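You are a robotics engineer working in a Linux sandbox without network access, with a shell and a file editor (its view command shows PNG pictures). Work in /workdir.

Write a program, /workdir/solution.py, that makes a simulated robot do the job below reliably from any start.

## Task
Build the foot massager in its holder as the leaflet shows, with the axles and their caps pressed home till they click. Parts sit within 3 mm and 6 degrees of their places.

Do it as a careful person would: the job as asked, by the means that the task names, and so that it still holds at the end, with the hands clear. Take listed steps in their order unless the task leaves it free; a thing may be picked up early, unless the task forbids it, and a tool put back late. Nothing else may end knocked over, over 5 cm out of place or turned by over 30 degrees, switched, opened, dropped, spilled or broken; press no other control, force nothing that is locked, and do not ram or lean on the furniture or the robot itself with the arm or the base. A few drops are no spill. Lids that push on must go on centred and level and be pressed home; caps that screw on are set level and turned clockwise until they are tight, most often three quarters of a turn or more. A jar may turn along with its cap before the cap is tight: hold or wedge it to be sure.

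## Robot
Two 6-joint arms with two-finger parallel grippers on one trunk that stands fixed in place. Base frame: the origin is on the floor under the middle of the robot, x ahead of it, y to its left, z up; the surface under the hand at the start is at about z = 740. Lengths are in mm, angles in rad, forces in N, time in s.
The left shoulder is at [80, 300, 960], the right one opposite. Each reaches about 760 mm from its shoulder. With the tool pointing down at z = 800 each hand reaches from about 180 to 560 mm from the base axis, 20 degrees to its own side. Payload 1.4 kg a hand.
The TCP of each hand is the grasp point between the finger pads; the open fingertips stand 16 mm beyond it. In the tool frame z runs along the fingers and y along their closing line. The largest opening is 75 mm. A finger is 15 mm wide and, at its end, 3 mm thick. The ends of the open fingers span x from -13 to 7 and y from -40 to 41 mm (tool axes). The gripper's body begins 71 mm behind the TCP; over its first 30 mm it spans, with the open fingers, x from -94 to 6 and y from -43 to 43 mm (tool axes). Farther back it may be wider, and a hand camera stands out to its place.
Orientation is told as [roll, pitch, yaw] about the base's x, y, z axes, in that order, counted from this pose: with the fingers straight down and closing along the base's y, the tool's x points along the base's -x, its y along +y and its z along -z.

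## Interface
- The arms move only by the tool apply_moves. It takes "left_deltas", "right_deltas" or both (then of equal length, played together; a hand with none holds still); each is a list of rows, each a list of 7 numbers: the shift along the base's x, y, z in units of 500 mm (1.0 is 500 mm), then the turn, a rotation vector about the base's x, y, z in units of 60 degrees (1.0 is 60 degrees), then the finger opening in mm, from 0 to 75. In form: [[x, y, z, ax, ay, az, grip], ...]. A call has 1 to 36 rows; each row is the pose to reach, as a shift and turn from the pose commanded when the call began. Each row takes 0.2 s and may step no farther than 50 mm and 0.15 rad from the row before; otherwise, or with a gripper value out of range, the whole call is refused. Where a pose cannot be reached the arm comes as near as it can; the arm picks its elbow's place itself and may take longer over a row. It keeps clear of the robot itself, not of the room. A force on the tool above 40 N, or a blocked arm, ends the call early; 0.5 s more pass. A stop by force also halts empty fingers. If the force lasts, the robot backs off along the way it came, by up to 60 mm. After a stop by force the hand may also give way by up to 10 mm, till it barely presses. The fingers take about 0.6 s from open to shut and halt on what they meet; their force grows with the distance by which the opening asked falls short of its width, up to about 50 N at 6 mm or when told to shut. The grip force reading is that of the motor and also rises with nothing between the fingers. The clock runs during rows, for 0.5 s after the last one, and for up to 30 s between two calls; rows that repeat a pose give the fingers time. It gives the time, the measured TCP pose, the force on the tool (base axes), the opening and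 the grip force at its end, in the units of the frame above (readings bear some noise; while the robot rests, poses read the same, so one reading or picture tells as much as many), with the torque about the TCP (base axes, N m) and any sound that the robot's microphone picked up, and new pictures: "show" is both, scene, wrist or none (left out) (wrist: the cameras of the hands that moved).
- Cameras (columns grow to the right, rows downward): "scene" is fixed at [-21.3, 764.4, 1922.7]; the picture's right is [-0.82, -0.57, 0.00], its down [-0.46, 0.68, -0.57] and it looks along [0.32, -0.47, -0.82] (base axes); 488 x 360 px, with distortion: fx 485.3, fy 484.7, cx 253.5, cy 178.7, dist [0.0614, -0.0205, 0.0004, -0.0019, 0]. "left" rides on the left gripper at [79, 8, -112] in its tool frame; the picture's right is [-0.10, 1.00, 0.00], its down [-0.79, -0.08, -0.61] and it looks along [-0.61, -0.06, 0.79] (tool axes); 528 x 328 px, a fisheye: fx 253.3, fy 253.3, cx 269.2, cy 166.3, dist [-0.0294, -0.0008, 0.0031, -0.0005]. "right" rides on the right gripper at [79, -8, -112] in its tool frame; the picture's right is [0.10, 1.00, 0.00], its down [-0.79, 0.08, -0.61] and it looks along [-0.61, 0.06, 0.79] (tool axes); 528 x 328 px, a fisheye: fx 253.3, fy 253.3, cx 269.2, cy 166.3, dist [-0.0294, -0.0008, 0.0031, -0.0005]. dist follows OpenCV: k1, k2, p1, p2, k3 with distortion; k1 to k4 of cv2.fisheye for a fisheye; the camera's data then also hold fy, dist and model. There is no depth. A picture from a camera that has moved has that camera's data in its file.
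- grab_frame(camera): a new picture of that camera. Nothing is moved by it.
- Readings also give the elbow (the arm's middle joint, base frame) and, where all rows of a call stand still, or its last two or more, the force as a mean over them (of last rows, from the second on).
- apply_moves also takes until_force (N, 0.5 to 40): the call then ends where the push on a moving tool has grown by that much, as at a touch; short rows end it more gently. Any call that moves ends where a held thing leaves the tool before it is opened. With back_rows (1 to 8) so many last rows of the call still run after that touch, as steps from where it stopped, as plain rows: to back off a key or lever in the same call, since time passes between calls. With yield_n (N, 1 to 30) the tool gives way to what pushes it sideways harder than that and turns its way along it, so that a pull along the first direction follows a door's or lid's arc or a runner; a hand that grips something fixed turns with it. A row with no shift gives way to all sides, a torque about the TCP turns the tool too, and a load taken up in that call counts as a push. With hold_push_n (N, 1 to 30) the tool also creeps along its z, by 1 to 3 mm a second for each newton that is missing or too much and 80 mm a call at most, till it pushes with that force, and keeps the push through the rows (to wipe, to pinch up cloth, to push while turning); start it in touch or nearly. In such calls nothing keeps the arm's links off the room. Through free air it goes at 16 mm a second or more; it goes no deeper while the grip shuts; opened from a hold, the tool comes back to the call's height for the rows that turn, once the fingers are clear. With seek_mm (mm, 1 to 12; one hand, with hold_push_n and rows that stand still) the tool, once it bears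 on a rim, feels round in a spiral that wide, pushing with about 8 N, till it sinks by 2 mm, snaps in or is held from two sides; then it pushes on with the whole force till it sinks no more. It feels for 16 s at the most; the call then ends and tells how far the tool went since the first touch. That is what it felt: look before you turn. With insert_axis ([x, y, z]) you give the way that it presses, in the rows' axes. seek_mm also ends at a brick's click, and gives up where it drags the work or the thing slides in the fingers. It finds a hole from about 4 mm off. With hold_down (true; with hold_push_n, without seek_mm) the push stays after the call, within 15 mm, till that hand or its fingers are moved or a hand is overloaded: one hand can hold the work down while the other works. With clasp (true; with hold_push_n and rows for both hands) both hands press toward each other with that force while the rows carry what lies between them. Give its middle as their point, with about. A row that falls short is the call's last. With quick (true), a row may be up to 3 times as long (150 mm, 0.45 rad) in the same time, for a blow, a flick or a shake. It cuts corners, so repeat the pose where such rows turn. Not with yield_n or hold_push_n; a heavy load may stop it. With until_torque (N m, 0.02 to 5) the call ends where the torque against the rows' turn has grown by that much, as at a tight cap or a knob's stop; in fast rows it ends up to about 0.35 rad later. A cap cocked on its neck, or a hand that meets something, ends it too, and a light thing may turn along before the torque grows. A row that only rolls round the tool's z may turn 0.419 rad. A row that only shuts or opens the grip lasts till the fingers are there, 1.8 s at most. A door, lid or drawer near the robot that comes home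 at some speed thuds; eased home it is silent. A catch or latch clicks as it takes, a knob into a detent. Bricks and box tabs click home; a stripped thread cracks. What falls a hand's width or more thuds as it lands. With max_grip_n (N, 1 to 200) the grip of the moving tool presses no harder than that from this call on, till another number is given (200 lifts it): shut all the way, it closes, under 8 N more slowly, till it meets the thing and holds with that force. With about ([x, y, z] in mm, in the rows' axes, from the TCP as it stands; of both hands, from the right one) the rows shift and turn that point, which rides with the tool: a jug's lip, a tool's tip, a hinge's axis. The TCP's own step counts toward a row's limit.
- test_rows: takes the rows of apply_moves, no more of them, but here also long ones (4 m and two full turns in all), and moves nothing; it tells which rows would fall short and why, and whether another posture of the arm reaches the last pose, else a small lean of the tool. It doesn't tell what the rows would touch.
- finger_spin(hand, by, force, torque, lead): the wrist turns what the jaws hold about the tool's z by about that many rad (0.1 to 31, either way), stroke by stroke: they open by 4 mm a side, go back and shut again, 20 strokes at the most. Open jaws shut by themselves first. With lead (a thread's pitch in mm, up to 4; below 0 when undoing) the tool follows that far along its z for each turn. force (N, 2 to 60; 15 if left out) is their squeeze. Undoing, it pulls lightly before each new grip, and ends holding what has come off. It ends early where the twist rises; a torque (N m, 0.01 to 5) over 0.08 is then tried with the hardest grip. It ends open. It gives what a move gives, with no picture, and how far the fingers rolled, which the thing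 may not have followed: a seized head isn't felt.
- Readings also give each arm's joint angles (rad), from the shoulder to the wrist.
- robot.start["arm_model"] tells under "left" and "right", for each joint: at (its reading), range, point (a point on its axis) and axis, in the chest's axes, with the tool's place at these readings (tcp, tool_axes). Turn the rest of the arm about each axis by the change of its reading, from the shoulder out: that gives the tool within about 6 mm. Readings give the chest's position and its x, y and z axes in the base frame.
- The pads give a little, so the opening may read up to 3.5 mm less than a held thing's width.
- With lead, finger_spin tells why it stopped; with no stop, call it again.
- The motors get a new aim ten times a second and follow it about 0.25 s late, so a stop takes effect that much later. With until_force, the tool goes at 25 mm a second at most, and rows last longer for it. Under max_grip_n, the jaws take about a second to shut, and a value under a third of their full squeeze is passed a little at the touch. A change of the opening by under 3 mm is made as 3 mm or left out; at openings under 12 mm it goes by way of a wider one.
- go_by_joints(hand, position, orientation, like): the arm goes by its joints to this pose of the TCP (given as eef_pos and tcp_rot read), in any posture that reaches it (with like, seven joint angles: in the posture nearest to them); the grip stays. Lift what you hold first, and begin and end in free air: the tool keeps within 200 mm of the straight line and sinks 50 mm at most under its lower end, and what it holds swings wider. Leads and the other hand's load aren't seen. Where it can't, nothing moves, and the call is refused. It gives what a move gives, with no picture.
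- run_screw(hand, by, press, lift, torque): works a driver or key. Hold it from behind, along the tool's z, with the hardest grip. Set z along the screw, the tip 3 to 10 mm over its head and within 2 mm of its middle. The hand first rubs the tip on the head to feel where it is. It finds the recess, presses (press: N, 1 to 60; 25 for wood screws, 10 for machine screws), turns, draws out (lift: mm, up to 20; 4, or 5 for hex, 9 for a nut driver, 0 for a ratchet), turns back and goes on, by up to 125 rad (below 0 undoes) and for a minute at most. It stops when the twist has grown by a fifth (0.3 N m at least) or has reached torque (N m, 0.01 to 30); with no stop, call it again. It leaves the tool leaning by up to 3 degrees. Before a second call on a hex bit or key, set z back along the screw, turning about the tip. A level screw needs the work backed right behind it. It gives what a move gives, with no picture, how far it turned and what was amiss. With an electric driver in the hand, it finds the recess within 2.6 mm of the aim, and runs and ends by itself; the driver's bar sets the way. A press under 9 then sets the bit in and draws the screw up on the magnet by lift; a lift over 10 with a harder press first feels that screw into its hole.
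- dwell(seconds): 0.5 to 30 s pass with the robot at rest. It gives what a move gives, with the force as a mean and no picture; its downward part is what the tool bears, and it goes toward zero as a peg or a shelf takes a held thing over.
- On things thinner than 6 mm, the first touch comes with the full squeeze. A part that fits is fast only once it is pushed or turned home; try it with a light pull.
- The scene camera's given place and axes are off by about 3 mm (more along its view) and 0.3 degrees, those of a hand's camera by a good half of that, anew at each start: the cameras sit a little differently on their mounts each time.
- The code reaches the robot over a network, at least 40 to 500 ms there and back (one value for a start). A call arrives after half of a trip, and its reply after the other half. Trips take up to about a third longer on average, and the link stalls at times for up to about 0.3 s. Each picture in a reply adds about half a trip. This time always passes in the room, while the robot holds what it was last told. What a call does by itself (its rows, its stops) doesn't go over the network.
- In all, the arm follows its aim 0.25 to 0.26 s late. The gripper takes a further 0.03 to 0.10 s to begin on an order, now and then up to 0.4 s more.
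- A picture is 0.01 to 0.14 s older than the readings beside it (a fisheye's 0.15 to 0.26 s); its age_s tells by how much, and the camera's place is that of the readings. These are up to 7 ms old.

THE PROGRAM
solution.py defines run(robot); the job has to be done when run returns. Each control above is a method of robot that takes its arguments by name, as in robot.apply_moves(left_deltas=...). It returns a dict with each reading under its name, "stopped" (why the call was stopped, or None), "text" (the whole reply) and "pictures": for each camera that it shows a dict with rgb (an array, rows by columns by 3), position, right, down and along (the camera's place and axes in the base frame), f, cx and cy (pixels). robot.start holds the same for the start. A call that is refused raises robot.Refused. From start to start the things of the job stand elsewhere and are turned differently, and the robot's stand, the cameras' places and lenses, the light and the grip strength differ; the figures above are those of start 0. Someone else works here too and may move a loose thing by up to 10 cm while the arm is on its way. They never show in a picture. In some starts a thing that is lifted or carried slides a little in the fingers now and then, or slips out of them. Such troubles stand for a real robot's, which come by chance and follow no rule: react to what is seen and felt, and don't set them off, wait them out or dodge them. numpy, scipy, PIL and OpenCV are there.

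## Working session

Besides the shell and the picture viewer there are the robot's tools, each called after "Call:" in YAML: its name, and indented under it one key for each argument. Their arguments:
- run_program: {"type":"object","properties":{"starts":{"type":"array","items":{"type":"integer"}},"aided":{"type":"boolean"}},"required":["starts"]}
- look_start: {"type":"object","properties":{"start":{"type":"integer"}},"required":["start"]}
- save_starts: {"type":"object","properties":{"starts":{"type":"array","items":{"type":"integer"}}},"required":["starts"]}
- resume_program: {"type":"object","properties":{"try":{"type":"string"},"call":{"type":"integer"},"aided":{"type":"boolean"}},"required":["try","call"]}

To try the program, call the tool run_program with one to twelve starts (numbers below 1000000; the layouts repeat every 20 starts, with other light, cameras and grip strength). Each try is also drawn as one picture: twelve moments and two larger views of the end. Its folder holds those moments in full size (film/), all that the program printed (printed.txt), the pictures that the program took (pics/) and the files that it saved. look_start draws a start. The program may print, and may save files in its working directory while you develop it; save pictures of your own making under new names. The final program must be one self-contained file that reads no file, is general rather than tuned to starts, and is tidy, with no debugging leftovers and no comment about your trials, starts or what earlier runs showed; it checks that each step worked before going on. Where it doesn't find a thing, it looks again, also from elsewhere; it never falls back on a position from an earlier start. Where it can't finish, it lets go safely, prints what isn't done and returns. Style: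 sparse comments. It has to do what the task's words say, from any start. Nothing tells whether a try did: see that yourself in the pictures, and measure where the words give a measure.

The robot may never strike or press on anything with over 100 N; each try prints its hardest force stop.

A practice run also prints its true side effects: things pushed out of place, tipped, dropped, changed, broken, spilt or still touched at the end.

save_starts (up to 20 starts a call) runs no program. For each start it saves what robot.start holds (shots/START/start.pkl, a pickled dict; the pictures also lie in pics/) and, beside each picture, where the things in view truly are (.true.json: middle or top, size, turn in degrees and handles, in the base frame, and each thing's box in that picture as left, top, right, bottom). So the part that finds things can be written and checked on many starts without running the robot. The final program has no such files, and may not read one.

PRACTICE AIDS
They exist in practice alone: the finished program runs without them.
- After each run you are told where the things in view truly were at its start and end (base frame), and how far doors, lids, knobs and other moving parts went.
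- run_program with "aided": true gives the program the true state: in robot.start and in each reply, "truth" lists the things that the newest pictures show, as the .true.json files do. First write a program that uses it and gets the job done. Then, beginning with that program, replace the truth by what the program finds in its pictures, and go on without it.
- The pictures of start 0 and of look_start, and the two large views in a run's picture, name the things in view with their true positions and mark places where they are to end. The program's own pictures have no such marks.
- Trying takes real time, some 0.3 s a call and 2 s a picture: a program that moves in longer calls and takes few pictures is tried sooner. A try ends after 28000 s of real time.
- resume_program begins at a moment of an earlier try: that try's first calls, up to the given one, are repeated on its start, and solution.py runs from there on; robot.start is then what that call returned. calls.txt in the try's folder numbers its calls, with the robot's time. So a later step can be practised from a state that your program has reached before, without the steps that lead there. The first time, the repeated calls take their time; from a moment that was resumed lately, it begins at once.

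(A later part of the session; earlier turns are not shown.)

```bash
cd /workdir && cat src/60_* src/70_*
```

```text
FRICTION = np.array([0.0065, 0.013, 0.0095, 0.016, 0.015, 0.019])
WOBBLE = np.array([0.9, 0.9, 0.9, 0.003, 0.003, 0.003])
STICTION = np.array([1.1, 1.3, 1.5, 1.3, 1.9, 1.1])
SELF_SPAN = np.array([1, 1, 1, 150, 150, 150])


def camera_frame(picture):
    axes = np.array([picture["right"], picture["down"], picture["along"]], float).T
    return pose(picture["position"], Rotation.from_matrix(axes).as_matrix())


class Arm(Linkage):
    """One arm: its readings, where its hand truly is, and rows that lead each joint by its friction."""

    def __init__(self, side, start):
        super().__init__(-1 if side == "left" else 1)
        self.side, self.index, self.load, self.grip = side, None, None, 75.0
        self.play, self.wobble, self.aim, self.adrift = np.zeros(6), np.zeros(6), None, False
        self.stiction = np.tile(STICTION, (2, 1))
        self.read(start)
        self.camera = inverse(self.reading) @ camera_frame(start["pictures"][side])

    def read(self, reply):
        side = self.side
        rot = Rotation.from_euler("xyz", reply[side + "_tcp_rot"]).as_matrix()
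        self.width, self.force = reply[side + "_gripper_width"], np.array(reply[side + "_force"], float)
        self.reckon(pose(reply[side + "_eef_pos"], rot @ DOWN), np.delete(reply[side + "_joint angles"], 2))

    def reckon(self, reading, q):
        weight = np.array([6, 6, 6, 2000, 2000, 2000])
        slope = np.vstack([self.jacobian(q) * weight[:, None], 3000 * np.eye(6)])
        self.q = q + np.linalg.lstsq(slope, np.r_[gap(reading, self.forward(q)) * weight, np.zeros(6)], None)[0]
        self.reading, self.aim = reading, self.q.copy() if self.aim is None else self.aim
        self.play = np.clip((self.aim - self.q) / self.drag(self.q), -1, 1)
        self.nudge(np.zeros(len(self.faults) + 6))

    def drag(self, q):
        """How far each moving joint trails its aim."""
        return FRICTION + 0.12 * np.abs(self.weight(q)) / JOINT_STIFFNESS

    def nudge(self, step):
        self.faults, self.wobble = self.faults + step[:-6], self.wobble + step[-6:]
        self.frame = bump(self.truly(self.q, self.play), self.wobble)
        self.angles = self.q + self.faults[21:] * self.play
        self.rates = None

    def slope(self, size):
        if self.rates is None:
            tries = self.truly(self.q, self.play, self.faults + np.diag(FAULT_SPREAD) * 0.01)
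            self.rates = np.c_[gap(tries, self.truly(self.q, self.play)).T / (FAULT_SPREAD * 0.01), np.eye(6)]
        rows = np.zeros((6, size))
        rows[:, self.index] = self.rates
        return rows

    def hulls(self, from_hand):
        """What of the arm may hide things in a picture."""
        hulls = [carry(self.frame, hull) for hull in hand_hulls(self.width)]
        if not from_hand:
            cube = grid(*[(-32, 32)] * 3)
            joints = [*self.chain(self.q)[1][1:5], carry(self.frame, [-44, 0, -100])]
            hulls += [np.vstack([a + cube, b + cube]) for a, b in zip(joints, joints[1:])]
            hulls.append(carry(self.frame, grid((0, 102), (-20, 20), (-137, -107))))
        return hulls

    def balls(self, q, opening, load=None):
        """Centres and radii of spheres that cover the forearm, the hand and its load at these postures."""
        hand = hand_balls(opening, self.sign)
        if load is not None:
            hand = np.vstack([hand, load])
        joints = self.chain(q)[1]
        links = [joints[..., 2, :] + share * (joints[..., 3, :] - joints[..., 2, :]) for share in np.linspace(0, 1, 7)]
        links = np.stack(links + [joints[..., 3:5, :].mean(-2), joints[..., 4, :]], -2)
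        return np.concatenate([links, carry(self.truly(q), hand[:, :3])], -2), np.r_[np.full(9, 52), hand[:, 3]]

    def might(self, q):
        """For each posture, the hardest push whose aim is free and near enough not to count as a blocked arm."""
        forces = np.arange(12, 43, 2)
        aims = self.pushing(q, forces[:, None, None]).reshape(-1, 6)
        strain = gap(self.forward(aims), np.tile(self.forward(q), (len(forces), 1, 1)))
        centres, radii = self.balls(aims, 30)
        some = (radii > 10) | (np.arange(len(radii)) % 6 == 0)
        room = np.min([(block_distance(carry(inverse(frame), centres[:, some]), block) - radii[some]).min(1)
                       for frame, block in FIXTURES], 0)
        good = (norm(strain[:, :3]) < 205) & (norm(strain[:, 3:]) < 0.68) & (room > 14) & (self.leeway(aims) > 0.03)
        return 10 + 2 * np.cumprod(good.reshape(len(forces), -1), 0).sum(0)

    def holds(self, kind):
        return -6 < self.width - 2 * kind.block[1] < 3

    def load_balls(self):
        return gripped(self.load.kind, self.load.local) if self.load else None

    def line(self, goal):
        """Postures along the straight way to the true pose goal."""
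        step = gap(goal, self.frame)
        shares = np.linspace(0, 1, int(norm(step * SELF_SPAN) / 5) + 2)[1:, None]
        return self.posture(bump(self.frame, shares * step - self.wobble))

    def aims(self, postures):
        """What to ask of the joints to pass through the postures; a joint that turns back first crosses its play."""
        aims, last, play = [self.aim], self.angles, self.play
        busy = np.abs(postures - last).max(0) > 0.15 * FRICTION
        for q, lead in zip(postures, self.drag(postures) - self.faults[21:]):
            play = np.where(busy & (np.abs(q - last) > 1e-4), np.sign(q - last), play * busy)
            aims += [last + lead * play, q + lead * play]
            last = q
        return np.array(aims)

    def spaced(self, aims, pace):
        """One aim for each row, at most pace mm apart."""
        frames = self.forward(aims)
        steps = gap(frames[1:], frames[:-1])
        way = np.r_[0, np.cumsum(np.maximum(norm(steps[:, :3]) / pace, norm(steps[:, 3:]) / 0.12) + 1e-9)]
        marks = np.linspace(0, way[-1], int(way[-1]) + 2)[1:]
        return np.stack([np.interp(marks, way, joint) for joint in aims.T], 1)

    def rows(self, aims):
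        steps = gap(self.forward(aims), self.forward(self.aim)) / np.repeat([500, np.pi / 3], 3)
        return np.c_[steps, np.full(len(steps), self.grip)].tolist()

    def pulse(self, step):
        """Aims that jolt the joints over their friction by this small step and leave them without strain."""
        way = np.sign(step)
        jolt = way * self.stiction[(way > 0) * 1, range(6)] * self.drag(self.q) + step * [1, 1.6, 1.6, 1.6, 2.2, 2]
        jolt /= max(1, *norm((self.jacobian(self.q) @ jolt).reshape(2, 3)) / [40, 0.11])
        slow = np.where(np.arange(6) == 0, jolt, step)
        return self.q + np.array([0 * step, jolt, slow, slow, step])

    def learn(self, step, went):
        short = (np.abs(step) - went * np.sign(step) + 0.002 * (went * np.sign(step) < 0.001)) * (step != 0)
        which = (step > 0) * 1, range(6)
        self.stiction[which] += np.clip(0.7 * short / self.drag(self.q), -0.25, 0.25)
        self.stiction = np.clip(self.stiction, 0.6 * STICTION, 1.5 * STICTION)


def gripped(kind, local):
    balls = kind_balls(kind)
    return np.c_[carry(local, balls[:, :3]), balls[:, 3]]
JERK = np.array([0.001, 0.002, 0.002, 0.002, 0.0015, 0.002])


class Rig:
    """The robot with its map: looking, and moving clear of what is known."""

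    def __init__(self, robot):
        self.robot, self.map, self.sounds = robot, Map(), ""
        self.arms = self.map.arms = [Arm(side, robot.start) for side in ("left", "right")]
        for arm in self.arms:
            self.map.add(arm, np.r_[FAULT_SPREAD, WOBBLE])
        self.scene = self.map.add(Thing(None, camera_frame(robot.start["pictures"]["scene"])), np.repeat([4, 0.006], 3))
        self.work = Thing(None, np.eye(4))
        self.draw = np.random.default_rng(0)

    def other(self, arm):
        return self.arms[arm is self.arms[0]]

    def view(self, mount):
        if mount is self.scene:
            return View(self.robot.grab_frame(camera="scene")["pictures"]["scene"], mount, np.eye(4))
        picture = self.robot.grab_frame(camera=mount.side)["pictures"][mount.side]
        mount.reckon(camera_frame(picture) @ inverse(mount.camera), mount.q)
        return View(picture, mount, mount.camera)

    def measure(self, *mounts):
        views = [self.view(mount) for mount in mounts]
        self.map.fit(views)
        return views

    def look(self, mount):
        """Takes a picture and brings the map up to date: what it gainsays goes, and what is new is added."""
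        view, = self.measure(mount)
        if mount is not self.scene and not self.trusts(view):
            return
        for thing in [thing for thing in self.map.things if not thing.parent and thing is not self.work.parent]:
            thing.strikes = 0 if thing.support > 0.5 else thing.strikes + (thing.shown > 20 and thing.support < 0.3)
            if (thing.clash > 0.2 or thing.strikes > 2) and thing.kind is not LEAFLET:
                self.map.remove(thing)
        self.map.detect([view], [(kind, rests) for kind, rests in UPRIGHT if not (kind in FITTINGS and self.map.of(kind.family))])
        if self.map.of("holder") and not self.map.of("leaflet"):
            self.map.find_leaflet(view, self.map.of("holder")[0])

    def trusts(self, view):
        votes = [1 if thing.support > 0.5 and thing.clash < 0.1 else -1 if thing.clash > 0.2 else 0
                 for thing in view.things if thing.parent not in self.arms]
        return sum(votes) >= 0 and np.trace(self.map.vagueness(view.mount)[1][3:, 3:]) < 0.015 ** 2

    def order(self, arm, aim, control, **arguments):
        try:
            reply = getattr(self.robot, control)(**arguments)
        except self.robot.Refused as why:
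            raise Trouble(f"a move was refused ({why})") from why
        short = reply["stopped"] or ("out of reach" if "out of reach" in reply["text"] else None)
        before, arm.aim = arm.reading, aim
        for each in self.arms:
            each.read(reply)
        share = 0.97 * np.exp(-norm(gap(arm.reading, before) * SELF_SPAN) / 150)
        arm.wobble *= share
        arm.nudge(np.zeros(len(arm.index)))
        self.map.fade(arm.index[-6:], share)
        self.map.loosen(arm, np.r_[0 * FAULT_SPREAD, WOBBLE * np.sqrt(1 - share ** 2)])
        self.sounds += str(reply.get("heard", ""))
        if short:
            arm.aim, arm.adrift = arm.q.copy(), True
            raise Trouble(f"the {arm.side} arm was stopped ({short})")

    def send(self, arm, aims, rest=1):
        if arm.adrift:
            self.anchor(arm)
        rows = arm.rows(aims)
        self.order(arm, aims[-1], "apply_moves", **{arm.side + "_deltas": rows + rows[-1:] * rest})

    def anchor(self, arm):
        """After a stop the commanded pose is not known; a move on the spot sets it anew."""
        frame = arm.forward(arm.q)
        with contextlib.suppress(Trouble):
            self.order(arm, arm.q.copy(), "go_by_joints", hand=arm.side, position=frame[:3, 3].tolist(),
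                       orientation=Rotation.from_matrix(frame[:3, :3] @ DOWN).as_euler("xyz").tolist(),
                       like=np.insert(arm.q, 2, 0).tolist())
        arm.adrift = False

    def ease(self, arm):
        self.send(arm, arm.spaced(np.array([arm.aim, arm.q]), 15))

    def drive(self, arm, postures, pace=30):
        aims = arm.spaced(arm.aims(postures), pace)
        for part in np.array_split(aims, (len(aims) + 32) // 33):
            self.send(arm, part)
            if np.any(np.abs(arm.aim - arm.q) > 2 * arm.drag(arm.q) + 0.025):
                self.ease(arm)
                raise Trouble(f"the {arm.side} arm was held back")

    def glide(self, arm, goal, pace=15):
        """Moves the hand straight to the goal, or as far as it reaches."""
        postures = arm.line(goal)
        postures = postures[np.cumprod(arm.leeway(postures) > min(arm.leeway(arm.angles) - 0.005, 0.03)) > 0]
        if len(postures):
            self.drive(arm, postures, pace)

    def settle(self, arm, goal, point, slack, along=None):
        """Edges the hand on, with the fewest joints, until its point (tool frame) is within slack of the goal's.

        What lies along the given step counts only as height. Tells how many moves it took.
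        """
        sets = grid(*[(0, 1)] * 6)[1:]
        count = np.eye(6) if along is None else np.eye(6) - np.outer(along / along[2] - np.eye(6)[2], np.eye(6)[2])
        for moves in range(14):
            measure = count @ lever(arm.frame[:3, :3] @ point) / slack[:, None]
            miss = measure @ gap(goal, arm.frame)
            if norm(miss) < 1 + 0.07 * moves:
                break
            slope = measure @ arm.jacobian(arm.q)
            steps = sets * (np.linalg.pinv(slope * sets[:, None]) @ miss)
            cost = norm(steps @ slope.T - miss) ** 2 + sets @ (norm(slope.T) * JERK) ** 2
            step = steps[cost.argmin()]
            step, before = step * min(1, 0.02 / np.abs(step).max()), arm.q
            self.send(arm, arm.pulse(step), rest=0)
            arm.learn(step, arm.q - before)
        return moves

    def grip(self, arm, opening):
        arm.grip = float(opening)
        try:
            self.send(arm, arm.aim[None])
        except Trouble:
            self.send(arm, arm.aim[None])

    def clearance(self, arm, q, opening, load=None, skip=(), alone=False, floor=TABLE - 8):
        """For each posture, the least distance of the arm and its load from anything else."""
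        centres, radii = arm.balls(q, int(opening), load)
        own = len(radii) - (0 if load is None else len(load))
        least = (centres[:, :own, 2] - radii[:own]).min(1) - floor
        blocks = [(thing.frame, thing.kind.block) for thing in self.map.things
                  if thing not in skip and thing.parent not in self.arms]
        for frame, block in blocks + FIXTURES:
            back = inverse(frame)
            rough = block_distance(carry(back, centres[:, ::12]), block).min(1)
            near = rough < least.clip(max=60) + 150
            if near.any():
                least[near] = np.minimum(least[near], (block_distance(carry(back, centres[near]), block) - radii).min(1))
        if not alone:
            other = self.other(arm)
            theirs, sizes = other.balls(other.angles, int(other.width), other.load_balls())
            big = sizes > 8.5
            theirs, sizes = np.vstack([theirs[big], other.frame[:3, 3]]), np.r_[sizes[big], 25 + other.width / 2]
            big = radii > 4
            near = np.flatnonzero(cdist(centres[:, :14].reshape(-1, 3), theirs[::4]).reshape(len(q), -1).min(1) < 290)
            for k in near:
                least[k] = min(least[k], (cdist(centres[k, big], theirs) - sizes - radii[big, None]).min() - 42)
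        return least

    def route(self, arm, goal):
        """Postures that lead to the goal, by way of at most three others, with room to spare."""
        start, load = arm.angles, arm.load_balls()
        ends = self.clearance(arm, np.array([start, goal]), arm.width, load, floor=TABLE + 25)

        def eased(q, rise, back):
            frame = arm.forward(q)
            inward = unit((arm.base - frame[:3, 3]) * [1, 1, 0])
            return arm.backward(shifted(frame, rise * UP + back * inward))

        options = [[]]
        for _ in range(150):
            top, back = self.draw.uniform(830, 1130), self.draw.uniform(0, 1, 2) ** 2 * 260
            vias = [eased(q, max(top - arm.forward(q)[2, 3], 0), b) for q, b in zip((start, goal), back)]
            perch = self.perch(arm, np.degrees(self.draw.normal((start[0] + goal[0]) / 2, 0.3)), np.degrees(goal[5] / 2))
            options += [vias, [vias[0]], [vias[1]], [(vias[0] + vias[1]) / 2], [vias[0], perch, vias[1]]]
        options = [np.array([start, *vias, goal]) for vias in options]
        options = [corners for corners in options if len(corners) == 2 or arm.leeway(corners[1:-1]).min() > 0.06]
        spans = [norm(np.diff(corners, axis=0) * [450, 450, 350, 220, 180, 130]) for corners in options]
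        best, best_room = None, -1e9
        order = np.argsort([span.sum() + 40 * len(span) for span in spans])
        for k in order[np.unique(np.r_[0, np.linspace(0, len(order) - 1, 90)].astype(int))]:
            way = np.r_[0, np.cumsum(spans[k] + 1e-6)]
            marks = np.union1d(np.linspace(0, way[-1], int(way[-1] / 22) + 2), way)
            postures = np.stack([np.interp(marks, way, joint) for joint in options[k].T], 1)
            wanted = np.minimum(np.minimum(ends[0] + 0.12 * marks, ends[1] + 0.12 * (way[-1] - marks)) - 1.5, 28)
            room = (self.clearance(arm, postures, arm.width, load, floor=TABLE + 25) - wanted).min()
            if room > best_room:
                best, best_room = postures[1:], room
            if room > 0:
                break
        if best_room < -8:
            raise Blocked(f"the {arm.side} arm has no free way")
        return best

    def travel(self, arm, goal):
        """Moves the arm to a posture; the other one makes way if it has to."""
        try:
            postures = self.route(arm, goal)
        except Blocked:
            self.park(self.other(arm))
            postures = self.route(arm, goal)
        self.drive(arm, postures)

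    def park(self, arm, waist=-25):
        if np.abs(arm.angles - self.perch(arm, waist)).max() < 0.05:
            return
        try:
            self.drive(arm, self.route(arm, self.perch(arm, waist)))
        except Blocked:
            for each in (self.other(arm), arm):
                self.drive(each, self.route(each, self.perch(each, waist if each is arm else -25)))

    def asides(self, arm):
        """Two perches, well apart, that hide the least of the table from the scene camera."""
        waists = np.arange(-80, 21, 10)
        spots = grid(np.arange(220, 641, 35), np.arange(-560, 561, 40), (TABLE + 20,))
        centres, radii = arm.balls(np.array([self.perch(arm, waist) for waist in waists]), 75)
        misses = norm(np.cross(centres[:, radii > 10, None] - self.scene.place, unit(spots - self.scene.place)))
        hidden = (misses < radii[radii > 10, None] + 10).any(1) @ np.exp(-(spots[:, 1] / 450) ** 2) + np.abs(waists + 25) / 50
        best = waists[hidden.argmin()]
        return best, waists[(hidden + 1e3 * (np.abs(waists - best) < 45)).argmin()]

    def perch(self, arm, waist, roll=0.0):
        """A high posture near the shoulder, turned toward the middle by waist."""
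        q = arm.backward(pose(arm.base + [270, 0, 85], tool(0, 14)))
        return q + np.radians([waist, 0, 0, 0, 0, roll])

    @staticmethod
    def apart(arm, q, avoid):
        centres, radii = arm.balls(q, int(arm.width))
        return all((cdist(centres, theirs) - sizes - radii[:, None]).min() > 75 for theirs, sizes in avoid)

    def observe(self, arm, targets, worth, avoid=()):
        """Takes the camera to the free place of most worth that shows all the targets, if there is one."""
        q = self.draw.uniform([-1.2, -0.6, 0.7, 0, 0.9, -1.85], [1.5, 1.3, 2.8, 1.45, 2.25, 1.85], (40000, 6))
        q[:, 3] = np.pi - q[:, 1] - q[:, 2] - q[:, 3]
        q = np.vstack([arm.angles, q[arm.leeway(q) > 0.1]])
        cameras = arm.truly(q) @ arm.camera
        eyes = cameras[:, None, :3, 3]
        rays = unit((targets - eyes) @ cameras[:, :3, :3])
        shows = (rays[..., 2] > 0.64) & (rays[..., 1] > -0.5) & ((rays[..., 1] < -0.06) | (np.abs(rays[..., 0]) > 0.6))
        merit = worth(eyes[:, 0]) + 0.7 * (np.arange(len(q)) == 0)
        order = np.flatnonzero((shows & ~shelved(eyes, targets - eyes)).all(1))
        order = order[np.argsort(-merit[order])][:600]
        free = (k for k in order if self.apart(arm, q[k], avoid) and self.clearance(arm, q[k:k + 1], arm.width)[0] > 25)
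        for k in itertools.islice(free, 4):
            try:
                if k:
                    self.drive(arm, self.route(arm, q[k]))
                    self.ease(arm)
                return True
            except Blocked:
                pass
        return False
```

```bash
cd /workdir && cat src/80_* src/90_*
```

```text
# The leaflet's steps: what goes on the three axles, and how high above the base board.
STEPS = [((AXLE,) * 3, -AXLE_DEPTH), ((RIBBED, KNOBBED, RIBBED), 0), ((KNOBBED, RIBBED, KNOBBED), 42), ((RAIL,), 84),
         ((KNOBBED, RIBBED, KNOBBED), 98), ((RIBBED, KNOBBED, RIBBED), 140), ((END,), 182), ((CAP,) * 3, 201)]
OPENING = {"axle": 34, "roller": 58, "board": 70, "cap": 42}
PUSH = {AXLE: 42, CAP: 30}
HOVER, THREAD = 30.0, 30.0


class Seat:
    """The place of one part in the massager."""

    def __init__(self, kind, slot, height):
        self.kind, self.slot, self.height, self.part, self.done = kind, slot, height, None, False
        self.local = pose([slot * PITCH, 0, BASE_TOP + height])
        self.entry = AXLE_DEPTH if kind is AXLE else AXLE_LENGTH - AXLE_DEPTH - height
        self.clicks = kind in PUSH

    def __str__(self):
        return f"the {self.kind.name} at {self.height:.0f} mm over hole {self.slot + 2}"


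def grips(kind):
    """Ways to hold an upright part, as tool poses in its frame."""
    found = []
    if kind is AXLE:
        for tilt, height in grid((60, 66, 72), (78, 90, 105)):
            found.append(pose([0, 0, height], tool(0, tilt)) @ pose([3, 0, -3]))
    elif kind.family == "roller":
        for tilt in range(10, 51, 5):
            found.append(pose([0, 0, 27], tool(0, tilt)) @ pose([3, 0, -4]))
    else:
        for tilt, along in grid(range(0, 51, 5), (0,) if kind is CAP else (-60, -23, 0, 23)):
            height = 2 + 5 * (np.cos(np.radians(tilt)) + np.sin(np.radians(tilt)))
            found.append(pose([along, 0, height], tool(0, tilt)) @ pose([-2, 0, -11]))
    return np.array(found)


def turns(kind):
    """The turns about its own axis that leave a part as it is."""
    return standing(0, 0, np.radians(np.arange(0, 360, 180 if kind.family == "board" else 12)), 0)


def approach(kind, frames):
    """Where the hand waits before it takes a part and after it has let go."""
    if kind is AXLE:
        return shifted(frames, -45 * unit(frames[..., :3, 2] * [1, 1, 0]) + 10 * UP)
    return shifted(frames, {"roller": 55, "board": 45, "cap": 36}[kind.family] * UP)


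def cheapest(cost, frames):
    best = np.arange(len(cost)), cost.argmin(1)
    return cost[best], frames[best]


class Planner:
    """Rates the ways to take a part and to set it down; an infinite cost marks what cannot be done."""

    def __init__(self, rig):
        self.rig, self.whim = rig, 0.0

    def strain(self, arm, frames, opening, least, **options):
        """The cost of having the hand at each of these poses."""
        flat = frames.reshape(-1, 4, 4)
        cost = np.full(len(flat), np.inf)
        near = np.flatnonzero(arm.leeway(arm.backward(flat)) > -0.1) if len(flat) else []
        if len(near):
            q = arm.posture(flat[near])
            leeway = arm.leeway(q)
            good = (leeway > 0.06) & (norm(gap(arm.truly(q), flat[near]) * SELF_SPAN) < 1)
            if good.any():
                room = self.rig.clearance(arm, q[good], opening, alone=True, **options) - least
                cost[near[good]] = np.where(room > 0, 3 * np.exp(-np.abs(room) / 4) + 3 * np.exp(-leeway[good] / 0.12), np.inf)
        return (cost + self.whim * self.rig.draw.random(len(cost))).reshape(frames.shape[:-2])

    def weakness(self, arm, kind, frames, cost):
        """The cost with what it adds that the hand cannot press hard at a pose."""
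        good = np.isfinite(cost)
        if kind in PUSH and good.any():
            lack = np.maximum(PUSH[kind] - arm.might(arm.posture(frames[good])), 0)
            cost[good] += lack * (0.25 if kind is AXLE else 0.6)
        return cost

    def around(self, arm, kind, frame, holds, part=None):
        """The cost and the tool pose of each way to take or leave a part at this frame."""
        frames = frame @ turns(kind)[None] @ holds[:, None]
        cost = np.zeros(frames.shape[:2])
        for way in (frames, approach(kind, frames), shifted(frames, (30 if kind is CAP else 50) * UP)):
            good = np.isfinite(cost)
            cost[good] = np.maximum(cost[good], self.strain(arm, way[good], OPENING[kind.family], 3, skip=[part]))
        return cost, frames

    def at_table(self, arm, kind, frame, holds, part=None):
        return cheapest(*self.around(arm, kind, frame, holds, part))

    def at_seat(self, arm, seat, holds):
        """For each hold, the least cost of fitting a part, and the tool pose with the part at its seat."""
        kind = seat.kind
        frames = self.rig.work.frame @ seat.local @ turns(kind)[None] @ holds[:, None]
        cost = np.zeros(frames.shape[:2])
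        for rise, least in ((seat.entry + HOVER, 6), (seat.entry, 4), (max(seat.entry - THREAD - 6, 0), 2)):
            good = np.isfinite(cost)
            here = self.strain(arm, shifted(frames[good], rise * UP), 2 * kind.block[1] + 12, least)
            cost[good] = np.maximum(cost[good], here)
        return cheapest(self.weakness(arm, kind, frames, cost), frames)

    def spots(self, kind):
        """Free places on the table, the roomiest first."""
        places = grid(np.arange(230, 561, 15), np.arange(-380, 301, 15), (TABLE + 10,))
        room = np.min([block_distance(carry(inverse(thing.frame), places), thing.kind.block)
                       for thing in self.rig.map.things if thing.parent not in self.rig.arms], 0)
        balls, found = kind_balls(kind), []
        while room.max() > kind.block[1] + 16 and len(found) < 30:
            place = places[room.argmax()]
            room[norm(places - place) < 45] = 0
            for yaw in np.radians(np.arange(0, 180, 30)) if kind.family == "board" else (0.0,):
                frame = standing(*place[:2], yaw)
                if all((block_distance(carry(inverse(thing.frame) @ frame, balls[:, :3]), thing.kind.block)
                        - balls[:, 3]).min() > 14 for thing in self.rig.map.things if thing.parent not in self.rig.arms):
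                    found.append(frame)
        return found

    def relays(self, seat):
        """Places to leave a part for a second grip, each with the cost of fitting it from there."""
        kind, holds = seat.kind, grips(seat.kind)
        ends = {arm: self.at_seat(arm, seat, holds)[0] for arm in self.rig.arms}
        for spot in self.spots(kind) if kind is not AXLE else ():
            there = {arm: self.at_table(arm, kind, spot, holds)[0] for arm in ends}
            yield spot, there, min((there[arm] + ends[arm]).min() for arm in ends) + 2.5

    def fetch(self, parts, seat):
        """The best arm, part and tool pose to take it."""
        kind, arms = seat.kind, self.rig.arms
        holds = grips(kind)
        starts = [(arm, part, *self.at_table(arm, kind, part.frame, holds, part)) for arm in arms for part in parts]

        def ways(onward):
            return [((cost + onward[arm]).min(), arm, part, frames[(cost + onward[arm]).argmin()])
                    for arm, part, cost, frames in starts]

        options = ways({arm: self.at_seat(arm, seat, holds)[0] for arm in arms})
        if min([option[0] for option in options], default=0) > 3:
            for _, there, rest in self.relays(seat):
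                options += ways({arm: there[arm] + rest for arm in arms})
        return self.choose(options, f"no {kind.name} is within reach")

    def deliver(self, arm, seat):
        """The tool pose at which the load is to end, and whether that is its seat or a place on the table."""
        hold = inverse(arm.load.local)[None]
        cost, frames = self.at_seat(arm, seat, hold)
        options = [(cost[0], frames[0], True)]
        for spot, _, rest in self.relays(seat) if cost[0] > 3 else ():
            cost, frames = self.at_table(arm, seat.kind, spot, hold)
            options.append((cost[0] + rest, frames[0], False))
        return self.choose(options, f"the {seat.kind.name} can be neither fitted nor set down as it is held")

    def take_over(self, part):
        """The arm and tool pose that are best for pressing home a part that already stands in its seat."""
        options = []
        for arm in self.rig.arms:
            cost, frames = self.around(arm, part.kind, part.frame, grips(part.kind), part)
            options += zip(*cheapest(self.weakness(arm, part.kind, frames, cost / 2), frames), itertools.repeat(arm))
        return self.choose(options, f"the {part.kind.name} cannot be gripped for pressing")

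    @staticmethod
    def choose(options, complaint):
        cost, *choice = min(options, key=lambda option: option[0], default=[np.inf])
        if np.isinf(cost):
            raise Trouble(complaint)
        return choice
ROUGH = np.array([2.5, 2.5, 2.5, 0.04, 0.04, 0.04])
FINE = np.array([0.8, 0.8, 3.0, 0.02, 0.02, 0.04])


class Job(Rig):
    def __init__(self, robot):
        super().__init__(robot)
        self.plan = Planner(self)
        self.steps = [[Seat(kind, k - len(kinds) // 2, height) for k, kind in enumerate(kinds)]
                      for kinds, height in STEPS]

    @property
    def holder(self):
        return self.map.of("holder")[0]

    @property
    def clicked(self):
        return "snap" in self.sounds or "click" in self.sounds

    def survey(self):
        for arm in self.arms:
            self.drive(arm, np.linspace(arm.angles, self.perch(arm, np.degrees(arm.angles[0])), 10))
            self.drive(arm, np.linspace(arm.angles, self.perch(arm, -70), 10), 40)
        self.look(self.scene)
        for arm in self.arms:
            for waist, roll in ((30, 0), (25, 70), (-15, -70), (-30, 0)):
                self.drive(arm, np.linspace(arm.angles, self.perch(arm, waist, roll), 10), 40)
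                self.look(arm)
        self.look(self.scene)

    def loose(self, kind):
        return [part for part in self.map.things if part.kind is kind and part.parent not in (self.holder, *self.arms)]

    def scour(self, found):
        """Looks over the table, patch by patch, until found() holds."""
        for arm in self.arms:
            self.park(arm)
        self.look(self.scene)
        for y, x in grid((-110, 110, -330, 330, -550, 550), (280, 540)):
            if found():
                return
            target, arm = np.array([x, y, TABLE]), self.arms[int(y < 0)]

            def worth(eyes):
                return 3 * unit(eyes - target)[:, 2] - np.abs(norm(eyes - target) - 330) / 100

            self.park(self.other(arm))
            if self.observe(arm, target[None], worth):
                self.look(arm)

    def make_way(self, arm, postures):
        other = self.other(arm)
        if not self.apart(other, other.angles, [arm.balls(q, 75) for q in postures]):
            self.park(other)

    def go(self, arm, frame, *later):
        postures = arm.posture(np.array([frame, *later]))
        self.make_way(arm, postures)
        self.travel(arm, postures[0])

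    def sight(self, arm, part):
        self.map.loosen(part, [1, 1, 0, 0, 0, 0.02])
        self.look(arm)
        if part not in self.map.things or part.clash > 0.2:
            raise Trouble(f"the {part.kind.name} is not where it was")

    def fetch(self, seat):
        self.look(self.scene)
        if not self.loose(seat.kind):
            self.scour(lambda: self.loose(seat.kind))
        arm, part, goal = self.plan.fetch(self.loose(seat.kind), seat)
        kind, local = part.kind, inverse(part.frame) @ goal
        arm.grip = OPENING[kind.family]
        self.go(arm, approach(kind, goal), goal)
        self.sight(arm, part)
        if np.isinf(self.plan.strain(arm, (part.frame @ local)[None], arm.grip, 0, skip=[part])[0]):
            raise Trouble(f"something is in the way of the {kind.name}")
        self.glide(arm, part.frame @ local)
        self.sight(arm, part)
        self.settle(arm, part.frame @ local, np.zeros(3), ROUGH)
        self.grip(arm, 0)
        if not arm.holds(kind):
            self.grip(arm, OPENING[kind.family])
            self.glide(arm, approach(kind, arm.frame))
            raise Trouble(f"the {kind.name} is not between the fingers")
        self.map.hand_over(part, arm)
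        arm.load = part
        self.map.loosen(part, np.r_[0.7, 2, 0.7, np.array([0.03, 0.02, 0.03]) * (kind is not CAP)])
        self.measure(arm)
        self.lift(arm, 52)
        return arm

    def lift(self, arm, height):
        lifted = shifted(arm.frame, height * UP)
        for _ in range(3):
            if lifted[2, 3] - arm.frame[2, 3] > 6:
                self.glide(arm, lifted, 10)

    def release(self, arm, parent, local, spread):
        part, arm.load = arm.load, None
        self.grip(arm, min(2 * part.kind.block[1] + 16, 75))
        self.map.put(part, parent, local, spread)

    def leave(self, arm, goal):
        part = arm.load
        spot = goal @ part.local
        self.go(arm, shifted(goal, 45 * UP), goal)
        self.look(arm)
        self.glide(arm, shifted(spot, 6 * UP) @ inverse(part.local))
        self.settle(arm, shifted(spot, -1 * UP) @ inverse(part.local), np.zeros(3), ROUGH)
        self.release(arm, None, standing(*part.place[:2], heading(part.frame)), [3, 3, 0.15, 0.002, 0.002, 0.05])
        self.glide(arm, approach(part.kind, arm.frame))
        self.look(arm)

    def mouth(self, seat):
        """Where the underside of the part first meets what it fits on or in."""
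        frame = self.holder.frame @ seat.local @ pose(seat.entry * UP)
        if seat.kind is not AXLE:
            axles = [other.part for other in self.steps[0] if other.slot == seat.slot or seat.kind.family == "board"]
            tops = np.array([carry(axle.frame, AXLE_LENGTH * UP) for axle in axles])
            frame[:3, 3] = tops.mean(0)
            if len(tops) > 1:
                frame[:3, :3] = turn(2, np.arctan2(*(tops[2] - tops[0])[1::-1]))
        return frame

    def aligned(self, arm, seat, rise):
        """The tool pose that holds the load on the axis of its seat, this far above the mouth."""
        mouth = self.mouth(seat)
        yaw = heading(inverse(mouth) @ arm.load.frame)
        if seat.kind.family == "board":
            yaw = np.pi * round(yaw / np.pi)
        return mouth @ standing(0, 0, yaw, rise) @ inverse(arm.load.local)

    def offset(self, arm, seat):
        return carry(inverse(self.mouth(seat)), arm.load.place)

    def watch(self, arm, target, postures):
        """Brings the other camera to where it sees the target from the side."""
        other = self.other(arm)
        sight = unit((target - (arm.truly(postures[0]) @ arm.camera)[:3, 3]) * [1, 1, 0])

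        def worth(eyes):
            way = unit(target - eyes)
            return -np.abs(norm(target - eyes) - 190) / 100 - 2 * np.abs(way @ sight) - 2 * np.abs(way[:, 2] + 0.4)

        if self.observe(other, target + grid((0,), (0,), (-30, 40)), worth, [arm.balls(q, 50) for q in postures]):
            return [arm, other]
        self.make_way(arm, postures)
        return [arm]

    def swing(self, arm, seat, rise):
        """The posture from which the shoulder alone, which keeps to its arc, lowers the load into the mouth."""
        q = arm.posture(self.aligned(arm, seat, 0))
        rate = (lever(arm.load.place - arm.frame[:3, 3]) @ arm.jacobian(q))[:, 1]
        return q + np.eye(6)[1] * rise / rate[2], rate

    def dip(self, arm, seat, rate):
        aim = arm.q.copy()
        aim[1] += arm.drag(arm.q)[1] - (self.offset(arm, seat)[2] + (7 if seat.clicks else 15)) / rate[2]
        self.send(arm, arm.spaced(np.array([arm.aim, aim]), 4))

    def enter(self, arm, seat, eyes):
        for attempt in range(6):
            self.drive(arm, np.linspace(arm.angles, self.swing(arm, seat, 12 if attempt else 9)[0], 8)[1:], 8)
            self.ease(arm)
            for _ in range(4):
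                self.measure(*eyes)
                q, rate = self.swing(arm, seat, 7)
                goal = shifted(arm.truly(q), np.r_[self.draw.normal(size=2), 0] * min(attempt, 3) * 0.4)
                if self.settle(arm, goal, arm.load.local[:3, 3], FINE, rate) < 3:
                    break
            self.dip(arm, seat, rate)
            if self.press(arm, seat) if seat.clicks else self.offset(arm, seat)[2] < -7:
                return
            self.glide(arm, self.aligned(arm, seat, 12), 8)
        raise Trouble(f"{seat} does not go on")

    def press(self, arm, seat):
        """Pushes the load straight down, harder and harder, till it clicks."""
        self.sounds, start = "", arm.q.copy()
        for force in range(8, HARDEST + 1, 4):
            self.send(arm, arm.spaced(np.array([arm.aim, arm.pushing(start, force)]), 10), rest=2)
            if self.clicked or arm.force[2] > 33:
                break
        self.send(arm, arm.spaced(np.array([arm.aim, (arm.q + start) / 2]), 15))
        return self.clicked

    def fit(self, arm, seat, goal):
        part = arm.load
        postures = arm.posture(shifted(goal, (seat.entry + np.array([HOVER, -min(THREAD, seat.entry)]))[:, None] * UP))
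        if seat.clicks:
            postures = np.vstack([postures, arm.pushing(postures[1], HARDEST / 2), arm.pushing(postures[1], HARDEST)])
        self.make_way(arm, postures[:1])
        self.travel(arm, postures[0])
        eyes = self.watch(arm, self.mouth(seat)[:3, 3], postures)
        self.map.loosen(part, np.r_[1.5, 0.2, 1.5, np.array([0.01, 0.04, 0.01]) * (seat.kind is not CAP)])
        self.measure(*eyes)
        self.enter(arm, seat, eyes)
        if not seat.clicks:
            self.glide(arm, self.aligned(arm, seat, -min(THREAD, seat.entry)), 5)
        self.release(arm, self.holder, seat.local, [0.7, 0.7, 1.5, 0.01, 0.01, 0.005])
        seat.part = part
        self.glide(arm, approach(part.kind, arm.frame))

    def recover(self):
        for arm in self.arms:
            if arm.load and not arm.holds(arm.load.kind):
                self.map.remove(arm.load)
                arm.load = None
            if not arm.sure:
                self.anchor(arm)
            if arm.frame[2, 3] < TABLE + 290:
                self.lift(arm, 40)

    def mount(self, seat):
        for _ in range(8):
            if seat.part:
                return
            try:
                arm = next((arm for arm in self.arms if arm.load), None) or self.fetch(seat)
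                goal, fits = self.plan.deliver(arm, seat)
                if fits:
                    self.fit(arm, seat, goal)
                else:
                    self.leave(arm, goal)
            except Trouble as trouble:
                print(f"Trying again: {trouble}.")
                self.recover()
        if not seat.part:
            raise Trouble(f"{seat} could not be fitted")

    def inspect(self, step):
        """Looks at the parts of a step from the front."""
        middle = carry(self.holder.frame, (BASE_TOP + max(step[0].height, 0) + step[0].kind.height / 2) * UP)
        front = self.holder.frame[:3, 1] * -np.sign(self.holder.frame[0, 1])
        targets = middle + grid((0,), (-65, 65), (-20, 30))

        def worth(eyes):
            way = unit(eyes - middle)
            return -np.abs(norm(eyes - middle) - 220) / 100 + 3 * way @ front - 2 * np.abs(way[:, 2] - 0.3)

        arm = self.arms[int(middle[1] < 0)]
        self.park(self.other(arm))
        if self.observe(arm, targets, worth):
            self.measure(arm)

    def build(self):
        if not self.map.things:
            self.survey()
        for step in self.steps:
            if not all(seat.part for seat in step):
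                for seat in step[::-1]:
                    self.mount(seat)
                self.inspect(step)
        for arm in self.arms:
            self.park(arm)
```

```bash
cd /workdir && cat dev.py exp4.py maps.py lg.py dbg.py; cat exp8.py
```

```text
# ---- development aids (never part of the final program)
import pickle, time
np.set_printoptions(precision=2, suppress=True, linewidth=200)
_out = open('log.txt', 'w', buffering=1)
def log(*a): print(*a, file=_out)
def overlay(M, view, k=2):
    M.stage(view)
    im = cv2.resize(np.clip(view.rgb[..., ::-1], 0, 255).astype(np.uint8), None, fx=k, fy=k, interpolation=cv2.INTER_CUBIC)
    for t in view.things:
        c = (0, 255, 0) if t.kind in (RIBBED, END) else (255, 255, 0) if t.kind in (KNOBBED, RAIL) else (255, 0, 255)
        if t.clash > .15: c = (0, 0, 255)
        for h in t.hulls() + [carry(t.frame, h) for h in t.kind.holes]:
            p = view.project(outline(h, view.eye, 0.005)[0])
            for a in np.rint(((p + .5) * k - .5) * 8).astype(np.int32)[::2]: cv2.circle(im, tuple(map(int, a)), 4, c, -1, cv2.LINE_AA, 3)
    return im
class Spy:
    def __init__(s, robot):
        s.r, s.start, s.Refused, s.n, s.last = robot, robot.start, robot.Refused, 0, robot.start
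    def __getattr__(s, name):
        def call(**kw):
            o = getattr(s.r, name)(**kw); s.n += 1
            if name != 'grab_frame': s.last = o
            if 'truth' in o: s.truth = o['truth']
            extra = [l for l in o['text'].split('\n') if l and not l.startswith(('left_', 'right_', 'clock', 'chest', 'left joints', 'right joints', 'stops so'))] if name != 'grab_frame' else []
            extra += [k for k in o if not k.startswith(('left', 'right', 'clock', 'chest', 'text', 'stopped', 'pictures', 'truth', 'heard', 'stops so'))] if name != 'grab_frame' else []
            if extra or o.get('stopped'): log('   #%d' % s.n, extra)
            return o
        return call
_measure = Rig.measure
def measure(self, *mounts):
    t0 = time.process_time()
    before = [m.frame.copy() for m in mounts]
    views = _measure(self, *mounts)
    for v, b in zip(views, before):
        name = getattr(v.mount, 'side', 'scene')
        cv2.imwrite('o%03d_%s.jpg' % (self.robot.n, name), overlay(self.map, v), [cv2.IMWRITE_JPEG_QUALITY, 85])
        g = gap(v.mount.frame, b); load = getattr(v.mount, 'load', None)
        log('  look #%d %s moved %s %.2fdeg sup %s %s %.1fs' % (self.robot.n, name, g[:3].round(1), np.degrees(norm(g[3:])),
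              ''.join('%d' % min(9, t.support * 10) for t in v.things), '' if not load else 'load %s %s %.2f' % (load.local[:3, 3].round(1), (load.local[:3, 2] * 57).round(1), load.support), time.process_time() - t0))
    return views
Rig.measure = measure
_look = Rig.look
def look(self, *mounts, **kw):
    old = set(self.map.things)
    views = _look(self, *mounts, **kw)
    text = ''.join(' +%s%s' % (t.kind.name[:3], t.place[:2].round()) for t in self.map.things if t not in old) + ''.join(' -%s%s' % (t.kind.name[:3], t.place[:2].round()) for t in old if t not in self.map.things)
    if text: log('  MAP #%d' % self.robot.n, text if len(text) < 200 else len(self.map.things))
    return views
Rig.look = look

_settle = Rig.settle
def settle(self, arm, goal, point, slack, *more):
    n = self.robot.n; miss = lambda: (lever(arm.frame[:3, :3] @ point) @ gap(goal, arm.frame)) * [1, 1, 1, 57, 57, 57]
    m0 = miss(); ok = _settle(self, arm, goal, point, slack, *more)
    log('  settle #%d' % self.robot.n, ok, self.robot.n - n, 'calls', m0.round(1), '->', miss().round(1))
    return ok
Rig.settle = settle

_send = Rig.send
TRACE = []
def send(self, arm, aims, *a, **kw):
    q0, a0 = arm.q.copy(), arm.aim.copy()
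    try: return _send(self, arm, aims, *a, **kw)
    finally:
        print(self.robot.n, arm.side, len(aims), 'daim', ((arm.aim - a0) * 1000).round(1), 'dq', ((arm.q - q0) * 1000).round(1), 'lag', ((arm.aim - arm.q) * 1000).round(), 'F', arm.force, 'tau', tau(self, arm), 'q', arm.q, file=_moves)
_moves = open('moves.txt', 'w', buffering=1)
Rig.send = send

def tau(job, arm):
    o = job.robot.last
    return -arm.jacobian(arm.q).T @ np.r_[np.array(o.get(arm.side + '_mean force', o[arm.side + '_force'])) / 1000, o[arm.side + '_moment']]

T0 = time.time()
KINDS = dict(RIBBED=RIBBED, KNOBBED=KNOBBED, END=END, RAIL=RAIL, CAP=CAP, AXLE=AXLE, HOLDER=HOLDER, STAND=STAND, LEAFLET=LEAFLET)
def checkpoint(job):
    log('CHECKPOINT', job.robot.n, 'clock', job.robot.last['clock'], 'wall %.0f cpu %.0f' % (time.time() - T0, time.process_time()))
    def enc(o):
        if isinstance(o, Kind): return ('kind', [k for k, v in KINDS.items() if v is o][0])
        if isinstance(o, Spy): return ('robot',)
        if type(o).__name__ in ('Job', 'Map', 'Arm', 'Thing', 'Seat', 'Planner'):
            if id(o) not in table: table[id(o)] = None; table[id(o)] = (type(o).__name__, {k: enc(v) for k, v in vars(o).items()})
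            return ('obj', id(o))
        if isinstance(o, list): return ('list', [enc(v) for v in o])
        return ('raw', o)
    table = {}; root = enc(job)
    pickle.dump((root, table, job.robot.n), open('state%04d.pkl' % job.robot.n, 'wb'))
def restore(path, robot):
    root, table, n = pickle.load(open(path, 'rb') if isinstance(path, str) else path)
    objs = {k: object.__new__(globals()[c]) for k, (c, _) in table.items()}
    def dec(e): return KINDS[e[1]] if e[0] == 'kind' else robot if e[0] == 'robot' else objs[e[1]] if e[0] == 'obj' else [dec(v) for v in e[1]] if e[0] == 'list' else e[1]
    for k, (c, v) in table.items(): vars(objs[k]).update({a: dec(b) for a, b in v.items()})
    if robot: robot.n = n
    return dec(root)

def wrap(cls, name, after=None, before=None):
    inner = getattr(cls, name)
    def outer(self, *a, **kw):
        if before: before(self, *a)
        out = inner(self, *a, **kw)
        if after: after(self, out, *a)
        return out
    setattr(cls, name, outer)
wrap(Job, 'fetch', before=lambda j, seat: checkpoint(j), after=lambda j, arm, seat: log('  width', arm.width, 'in hand', arm.load.local[:3, 3], arm.load.local[:3, 2]))
wrap(Planner, 'fetch', lambda p, o, parts, seat: log('PLAN #%d' % p.rig.robot.n, seat, o[0].side, o[1].place.round(), o[2][:3, 2]))
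wrap(Planner, 'deliver', lambda p, o, arm, seat: o[1] or log('RELAY to', (o[0] @ arm.load.local)[:3, 3].round()))
wrap(Job, 'dip', lambda j, o, arm, seat, rate: log('  dipped #%d' % j.robot.n, j.offset(arm, seat).round(1), 'F', arm.force))
wrap(Job, 'press', lambda j, o, arm, seat: log('  pressed #%d' % j.robot.n, o, j.offset(arm, seat).round(1), lean(arm.load.frame).round(1), 'F', arm.force))
wrap(Job, 'inspect', lambda j, o, step: [log('  seated', (s.part.local[:3, 3] - s.local[:3, 3]).round(1), (s.part.local[:3, 2] * 57).round(1), round(s.part.support, 2), round(s.part.clash, 2)) for s in step])
_print = print
def print(*a, **kw):
    if 'file' not in kw: _print('SAY', *a, file=_out)
    _print(*a, **kw)
PULSES = open('pulses.txt', 'w', buffering=1)
def _pulse(arm, o, step): arm.lastpulse = (arm.q.copy(), arm.aim - arm.q, o[1] - arm.q)
wrap(Arm, 'pulse', _pulse)
wrap(Arm, 'learn', before=lambda arm, step, went: _print(arm.sign, *np.r_[np.concatenate(arm.lastpulse), step, went, arm.drag(arm.q), arm.weight(arm.q)].round(5), file=PULSES))
SHADE = open('shade.txt', 'w', buffering=1)
def _judge(M, o, view, thing):
    if thing.kind.family in SHADES and not thing.parent and (M.bare(view, thing, 2.5) or 0) < 0.15 and unit(view.eye - thing.place)[2] > 0.6:
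        points, outward = outline(thing.hulls()[0], view.eye, 2.0 / view.focal[0])
        top = thing.hulls()[0].mean(0); top[2] = 2 * top[2] - TABLE
        inner, outer = view.project(top + (points - top) * [0.55, 0.55, 0]), view.project(points + 12 * outward)
        clear = (view.pick(view.blue | ~view.valid, inner, 1) == 0) & (view.pick(view.robot, inner) == 0) & (view.pick(view.crowd, inner) == 1)
        cl = view.pick(view.blue, outer) > 0
        if clear.sum() > 5 and cl.sum() > 5:
            own = [np.percentile(view.pick(view.rgb[..., k], inner)[clear], 60) for k in range(3)]
            cloth = [np.percentile(view.pick(view.rgb[..., k], outer)[cl], 70) for k in range(3)]
            _print(id(thing), thing.kind.family, getattr(view.mount, 'side', 'scene'), *thing.place[:2].round(), round(norm(view.eye - thing.place)), *np.round(own + cloth), *np.median(view.rgb[view.blue], 0).round(), file=SHADE)
wrap(Map, 'judge', _judge)
def run(robot):
    import traceback
    job = Job(Spy(robot))
    try: job.build(); print('DONE')
    except Exception as e:
        log(traceback.format_exc()); print('FAILED', e)
    log('END wall %.0f cpu %.0f' % (time.time() - T0, time.process_time()))
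from dbg import *
class Fake:
    Refused=Exception
    def __init__(s,n): s.start=shot(n)
    def grab_frame(s,camera): return s.start
def layout(n):
    job=Job(Fake(n)); job.look(job.scene)
    for a in job.arms: job.look(a)
    job.look(job.scene)
    return job
if __name__=='__main__':
    for n in range(20):
        job=layout(n); M=job.map
        print(n,{f:len(M.of(f)) for f in STOCK},'holder',[t.place[:2].round() for t in M.of('holder')],'stand',[(t.place[:2].round(),round(np.degrees(heading(t.frame)))) for t in M.of('stand')],'cam',job.scene.place.round())
import sys,re
run,s=sys.argv[1],sys.argv[2]; a=int(sys.argv[3]) if len(sys.argv)>3 else 0; b=int(sys.argv[4]) if len(sys.argv)>4 else 99999
opts=sys.argv[5] if len(sys.argv)>5 else ''
n=0
for l in open(f'/workdir/runs/{int(run):03d}_start{s}/log.txt'):
    m=re.search(r'#(\d+)|CHECKPOINT (\d+)',l)
    if m: n=int(m.group(1) or m.group(2))
    if not a<=n<=b: continue
    l=re.sub(r"'stops so far(: \d+)?',? ?",'',l)
    if l.rstrip().endswith(' []'): continue
    if l.startswith('  look') and 'l' not in opts: continue
    if l.startswith('  settle') and 's' not in opts: continue
    if l.startswith('    ') and not l.startswith('   #'): continue
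    if 'heard: thud' in l and len(l)<28 and 't' not in opts: continue
    if l.startswith(('  width','CHECK')) and 'q' in opts: continue
    print(re.sub(r' +',' ',l.rstrip())[:230])
import sys,pickle,json,time,importlib,types
import numpy as np, cv2
import build
L=types.ModuleType('lib'); sys.modules['lib']=L
exec(compile(build.source(),'lib.py','exec'),L.__dict__); open('/workdir/lib.py','w').write(build.source())
from lib import *
from mont import mont
from tr import truth
np.set_printoptions(precision=2,suppress=True,linewidth=200)
def shot(s): return pickle.load(open(f'/workdir/shots/{s}/start.pkl','rb'))
def overlay(M,view,k=2,arms=True):
    M.stage(view)
    im=cv2.resize(np.clip(view.rgb[...,::-1],0,255).astype(np.uint8),None,fx=k,fy=k,interpolation=cv2.INTER_CUBIC)
    def poly(h,c):
        p=view.project(outline(h,view.eye,0.005)[0]); cv2.polylines(im,[np.rint(((p+.5)*k-.5)*8).astype(np.int32)],True,c,1,cv2.LINE_AA,3)
    for t in view.things:
        c=(0,255,0) if t.kind in (RIBBED,END) else (255,255,0) if t.kind in (KNOBBED,RAIL) else (255,0,255)
        if t.clash>.15: c=(0,0,255)
        for h in t.hulls()+[carry(t.frame,h) for h in t.kind.holes]: poly(h,c)
    if arms:
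        cs,_=cv2.findContours(cv2.resize(view.robot,None,fx=k,fy=k,interpolation=0),cv2.RETR_LIST,cv2.CHAIN_APPROX_SIMPLE); cv2.drawContours(im,cs,-1,(0,200,255),1)
    return im
def masks(view):
    im=np.zeros(view.shape+(3,),np.uint8); im[view.blue]=(200,80,0); im[view.white]=(255,255,255); im[view.wood]=(0,160,200); im[view.red]=(0,0,255); return im
def setup(st):
    M=Map(); A={s:Arm(s,st) for s in ('left','right')}
    for a in A.values(): M.add(a,np.r_[FAULT_SPREAD,WOBBLE]); M.arms.append(a)
    S=M.add(Thing(None,camera_frame(st['pictures']['scene'])),[4,4,4,.006,.006,.006])
    return M,A,S
def rests(kind):
    if kind is HOLDER: return standing(0,0,np.radians([86,90,94]),0)
    if kind.family in('board','stand'): return standing(0,0,np.radians(np.arange(0,180,5)),0)
    return [np.eye(4)]
def watch(job, arm, target, postures):
    other = job.other(arm)
    def worth(eyes): return -np.abs(norm(target - eyes) - 120) / 50 - np.abs(eyes[:, 2] - (target[2] - 7)) / 4
    for k in range(3):
        if job.observe(other, target + grid((0,), (0,), (-15, 5)), worth, [arm.balls(q, 50) for q in postures]): break
    log('eye', (other.frame @ other.camera)[:3, 3] - target)
    return [arm, other]
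def dip(job, arm, seat, rate):
    out = []
    aim = arm.q.copy(); aim[1] += arm.drag(arm.q)[1]; z0 = job.offset(arm, seat)[2]
    for depth in (2, 6, 9, 12, 16):
        a = aim.copy(); a[1] -= (z0 + depth) / rate[2]
        job.send(arm, arm.spaced(np.array([arm.aim, a]), 2))
        out.append('%d:%.1f/%.0f%s' % (depth, job.offset(arm, seat)[2], arm.force[2], job.robot.last.get('heard', '')))
        job.view(job.other(arm))
    log('D', ' '.join(out), job.offset(arm, seat), lean(arm.load.frame))
def press(job, arm, seat):
    job.sounds = ''
    start = arm.q.copy(); out = []
    for force in (8, 14, 20, 28):
        job.send(arm, arm.spaced(np.array([arm.aim, arm.pushing(start, force)]), 10), rest=1)
        out.append('%d:%.1f/%.0f%s' % (force, job.offset(arm, seat)[2], arm.force[2], job.robot.last.get('heard', '')))
        job.view(job.other(arm))
        if job.clicked: break
    job.send(arm, arm.spaced(np.array([arm.aim, (arm.q + start) / 2]), 15))
    log('P #%d' % job.robot.n, ' '.join(out), job.offset(arm, seat), lean(arm.load.frame))
    return True
Job.press = press
Job.dip = dip
Job.watch = watch
def run(robot):
    import traceback
    job = restore(STATE, Spy(robot))
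    try:
        job.mount(job.steps[-1][-1])
        job.view(job.arms[0])
    except Exception as e:
        log(traceback.format_exc()); print('FAILED', e)
```

```bash
cd /workdir && ls runs | tail -30; grep -h -E "^(D|P) " runs/02[1-4]*/log.txt; grep -h -E "dipped|pressed" runs/018_start*/log.txt | awk '{$1=$1};1' | head -90 | cut -c1-90 | paste - - | column -t -s$'\t'
```

```text
003_start2
004_start2
004_start22
005_start2
006_start0
006_start2
007_start2
008_start2
009_start2
010_start2
011_start2
012_start2
013_start2
014_start2
015_start3
016_start2
017_start0
017_start2
018_start1
018_start2
018_start4
018_start5
018_start6
018_start7
019_start2
020_start2
021_start2
022_start2
023_start2
024_start2
P 3:-7.3/-1 4:-7.3/2 6:-7.6/3 8:-8.2/4 10:-9.1/7 12:-10.1/12snap 15:-11.2/11 18:-11.7/18 22:-14.3/21 26:-16.1/22 10:-9.6/11 [-1.43 -1.49 -8.51] 0.7932055618337883
D 0:1.3/-0 2:-3.0/-1 4:-3.0/1 6:-3.6/1 8:-3.6/2 10:-10.3/-0 [  0.49  -0.15 -10.29] 0.8325759185628536
P #580 4:-9.8/6 8:-10.9/10 12:-12.0/13 16:-13.3/16 20:-14.2/18 25:-20.1/20 [  1.76  -0.53 -10.38] 0.7404236368764011
D 0:-0.8/-1 2:-1.2/2 4:-4.6/-1 6:-5.0/2 8:-7.5/2 10:-7.5/1 12:-7.6/2 14:-7.7/0 16:-7.8/2 18:-8.0/1 [-0.04 -0.32 -8.02] 1.2871001982737107
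P #173 5:-6.3/6 7:-6.9/4 9:-7.9/4 11:-8.1/10 13:-9.8/11snap [ 0.49  0.56 -8.22] 1.2783471916798939
D 0:0.8/2 2:-5.2/-0 4:-5.4/1 [ 0.29 -0.62 -5.37] 0.766643945588534
D 2:-1.7/0 6:-7.0/0 9:-7.4/1 12:-8.0/2 16:-8.3/2 [ 0.53 -1.04 -8.34] 0.6323671370100316
P #577 8:-8.7/6 14:-12.0/13snap [-0.49 -2.12 -8.94] 0.6466132605431516bash: column: command not found
```

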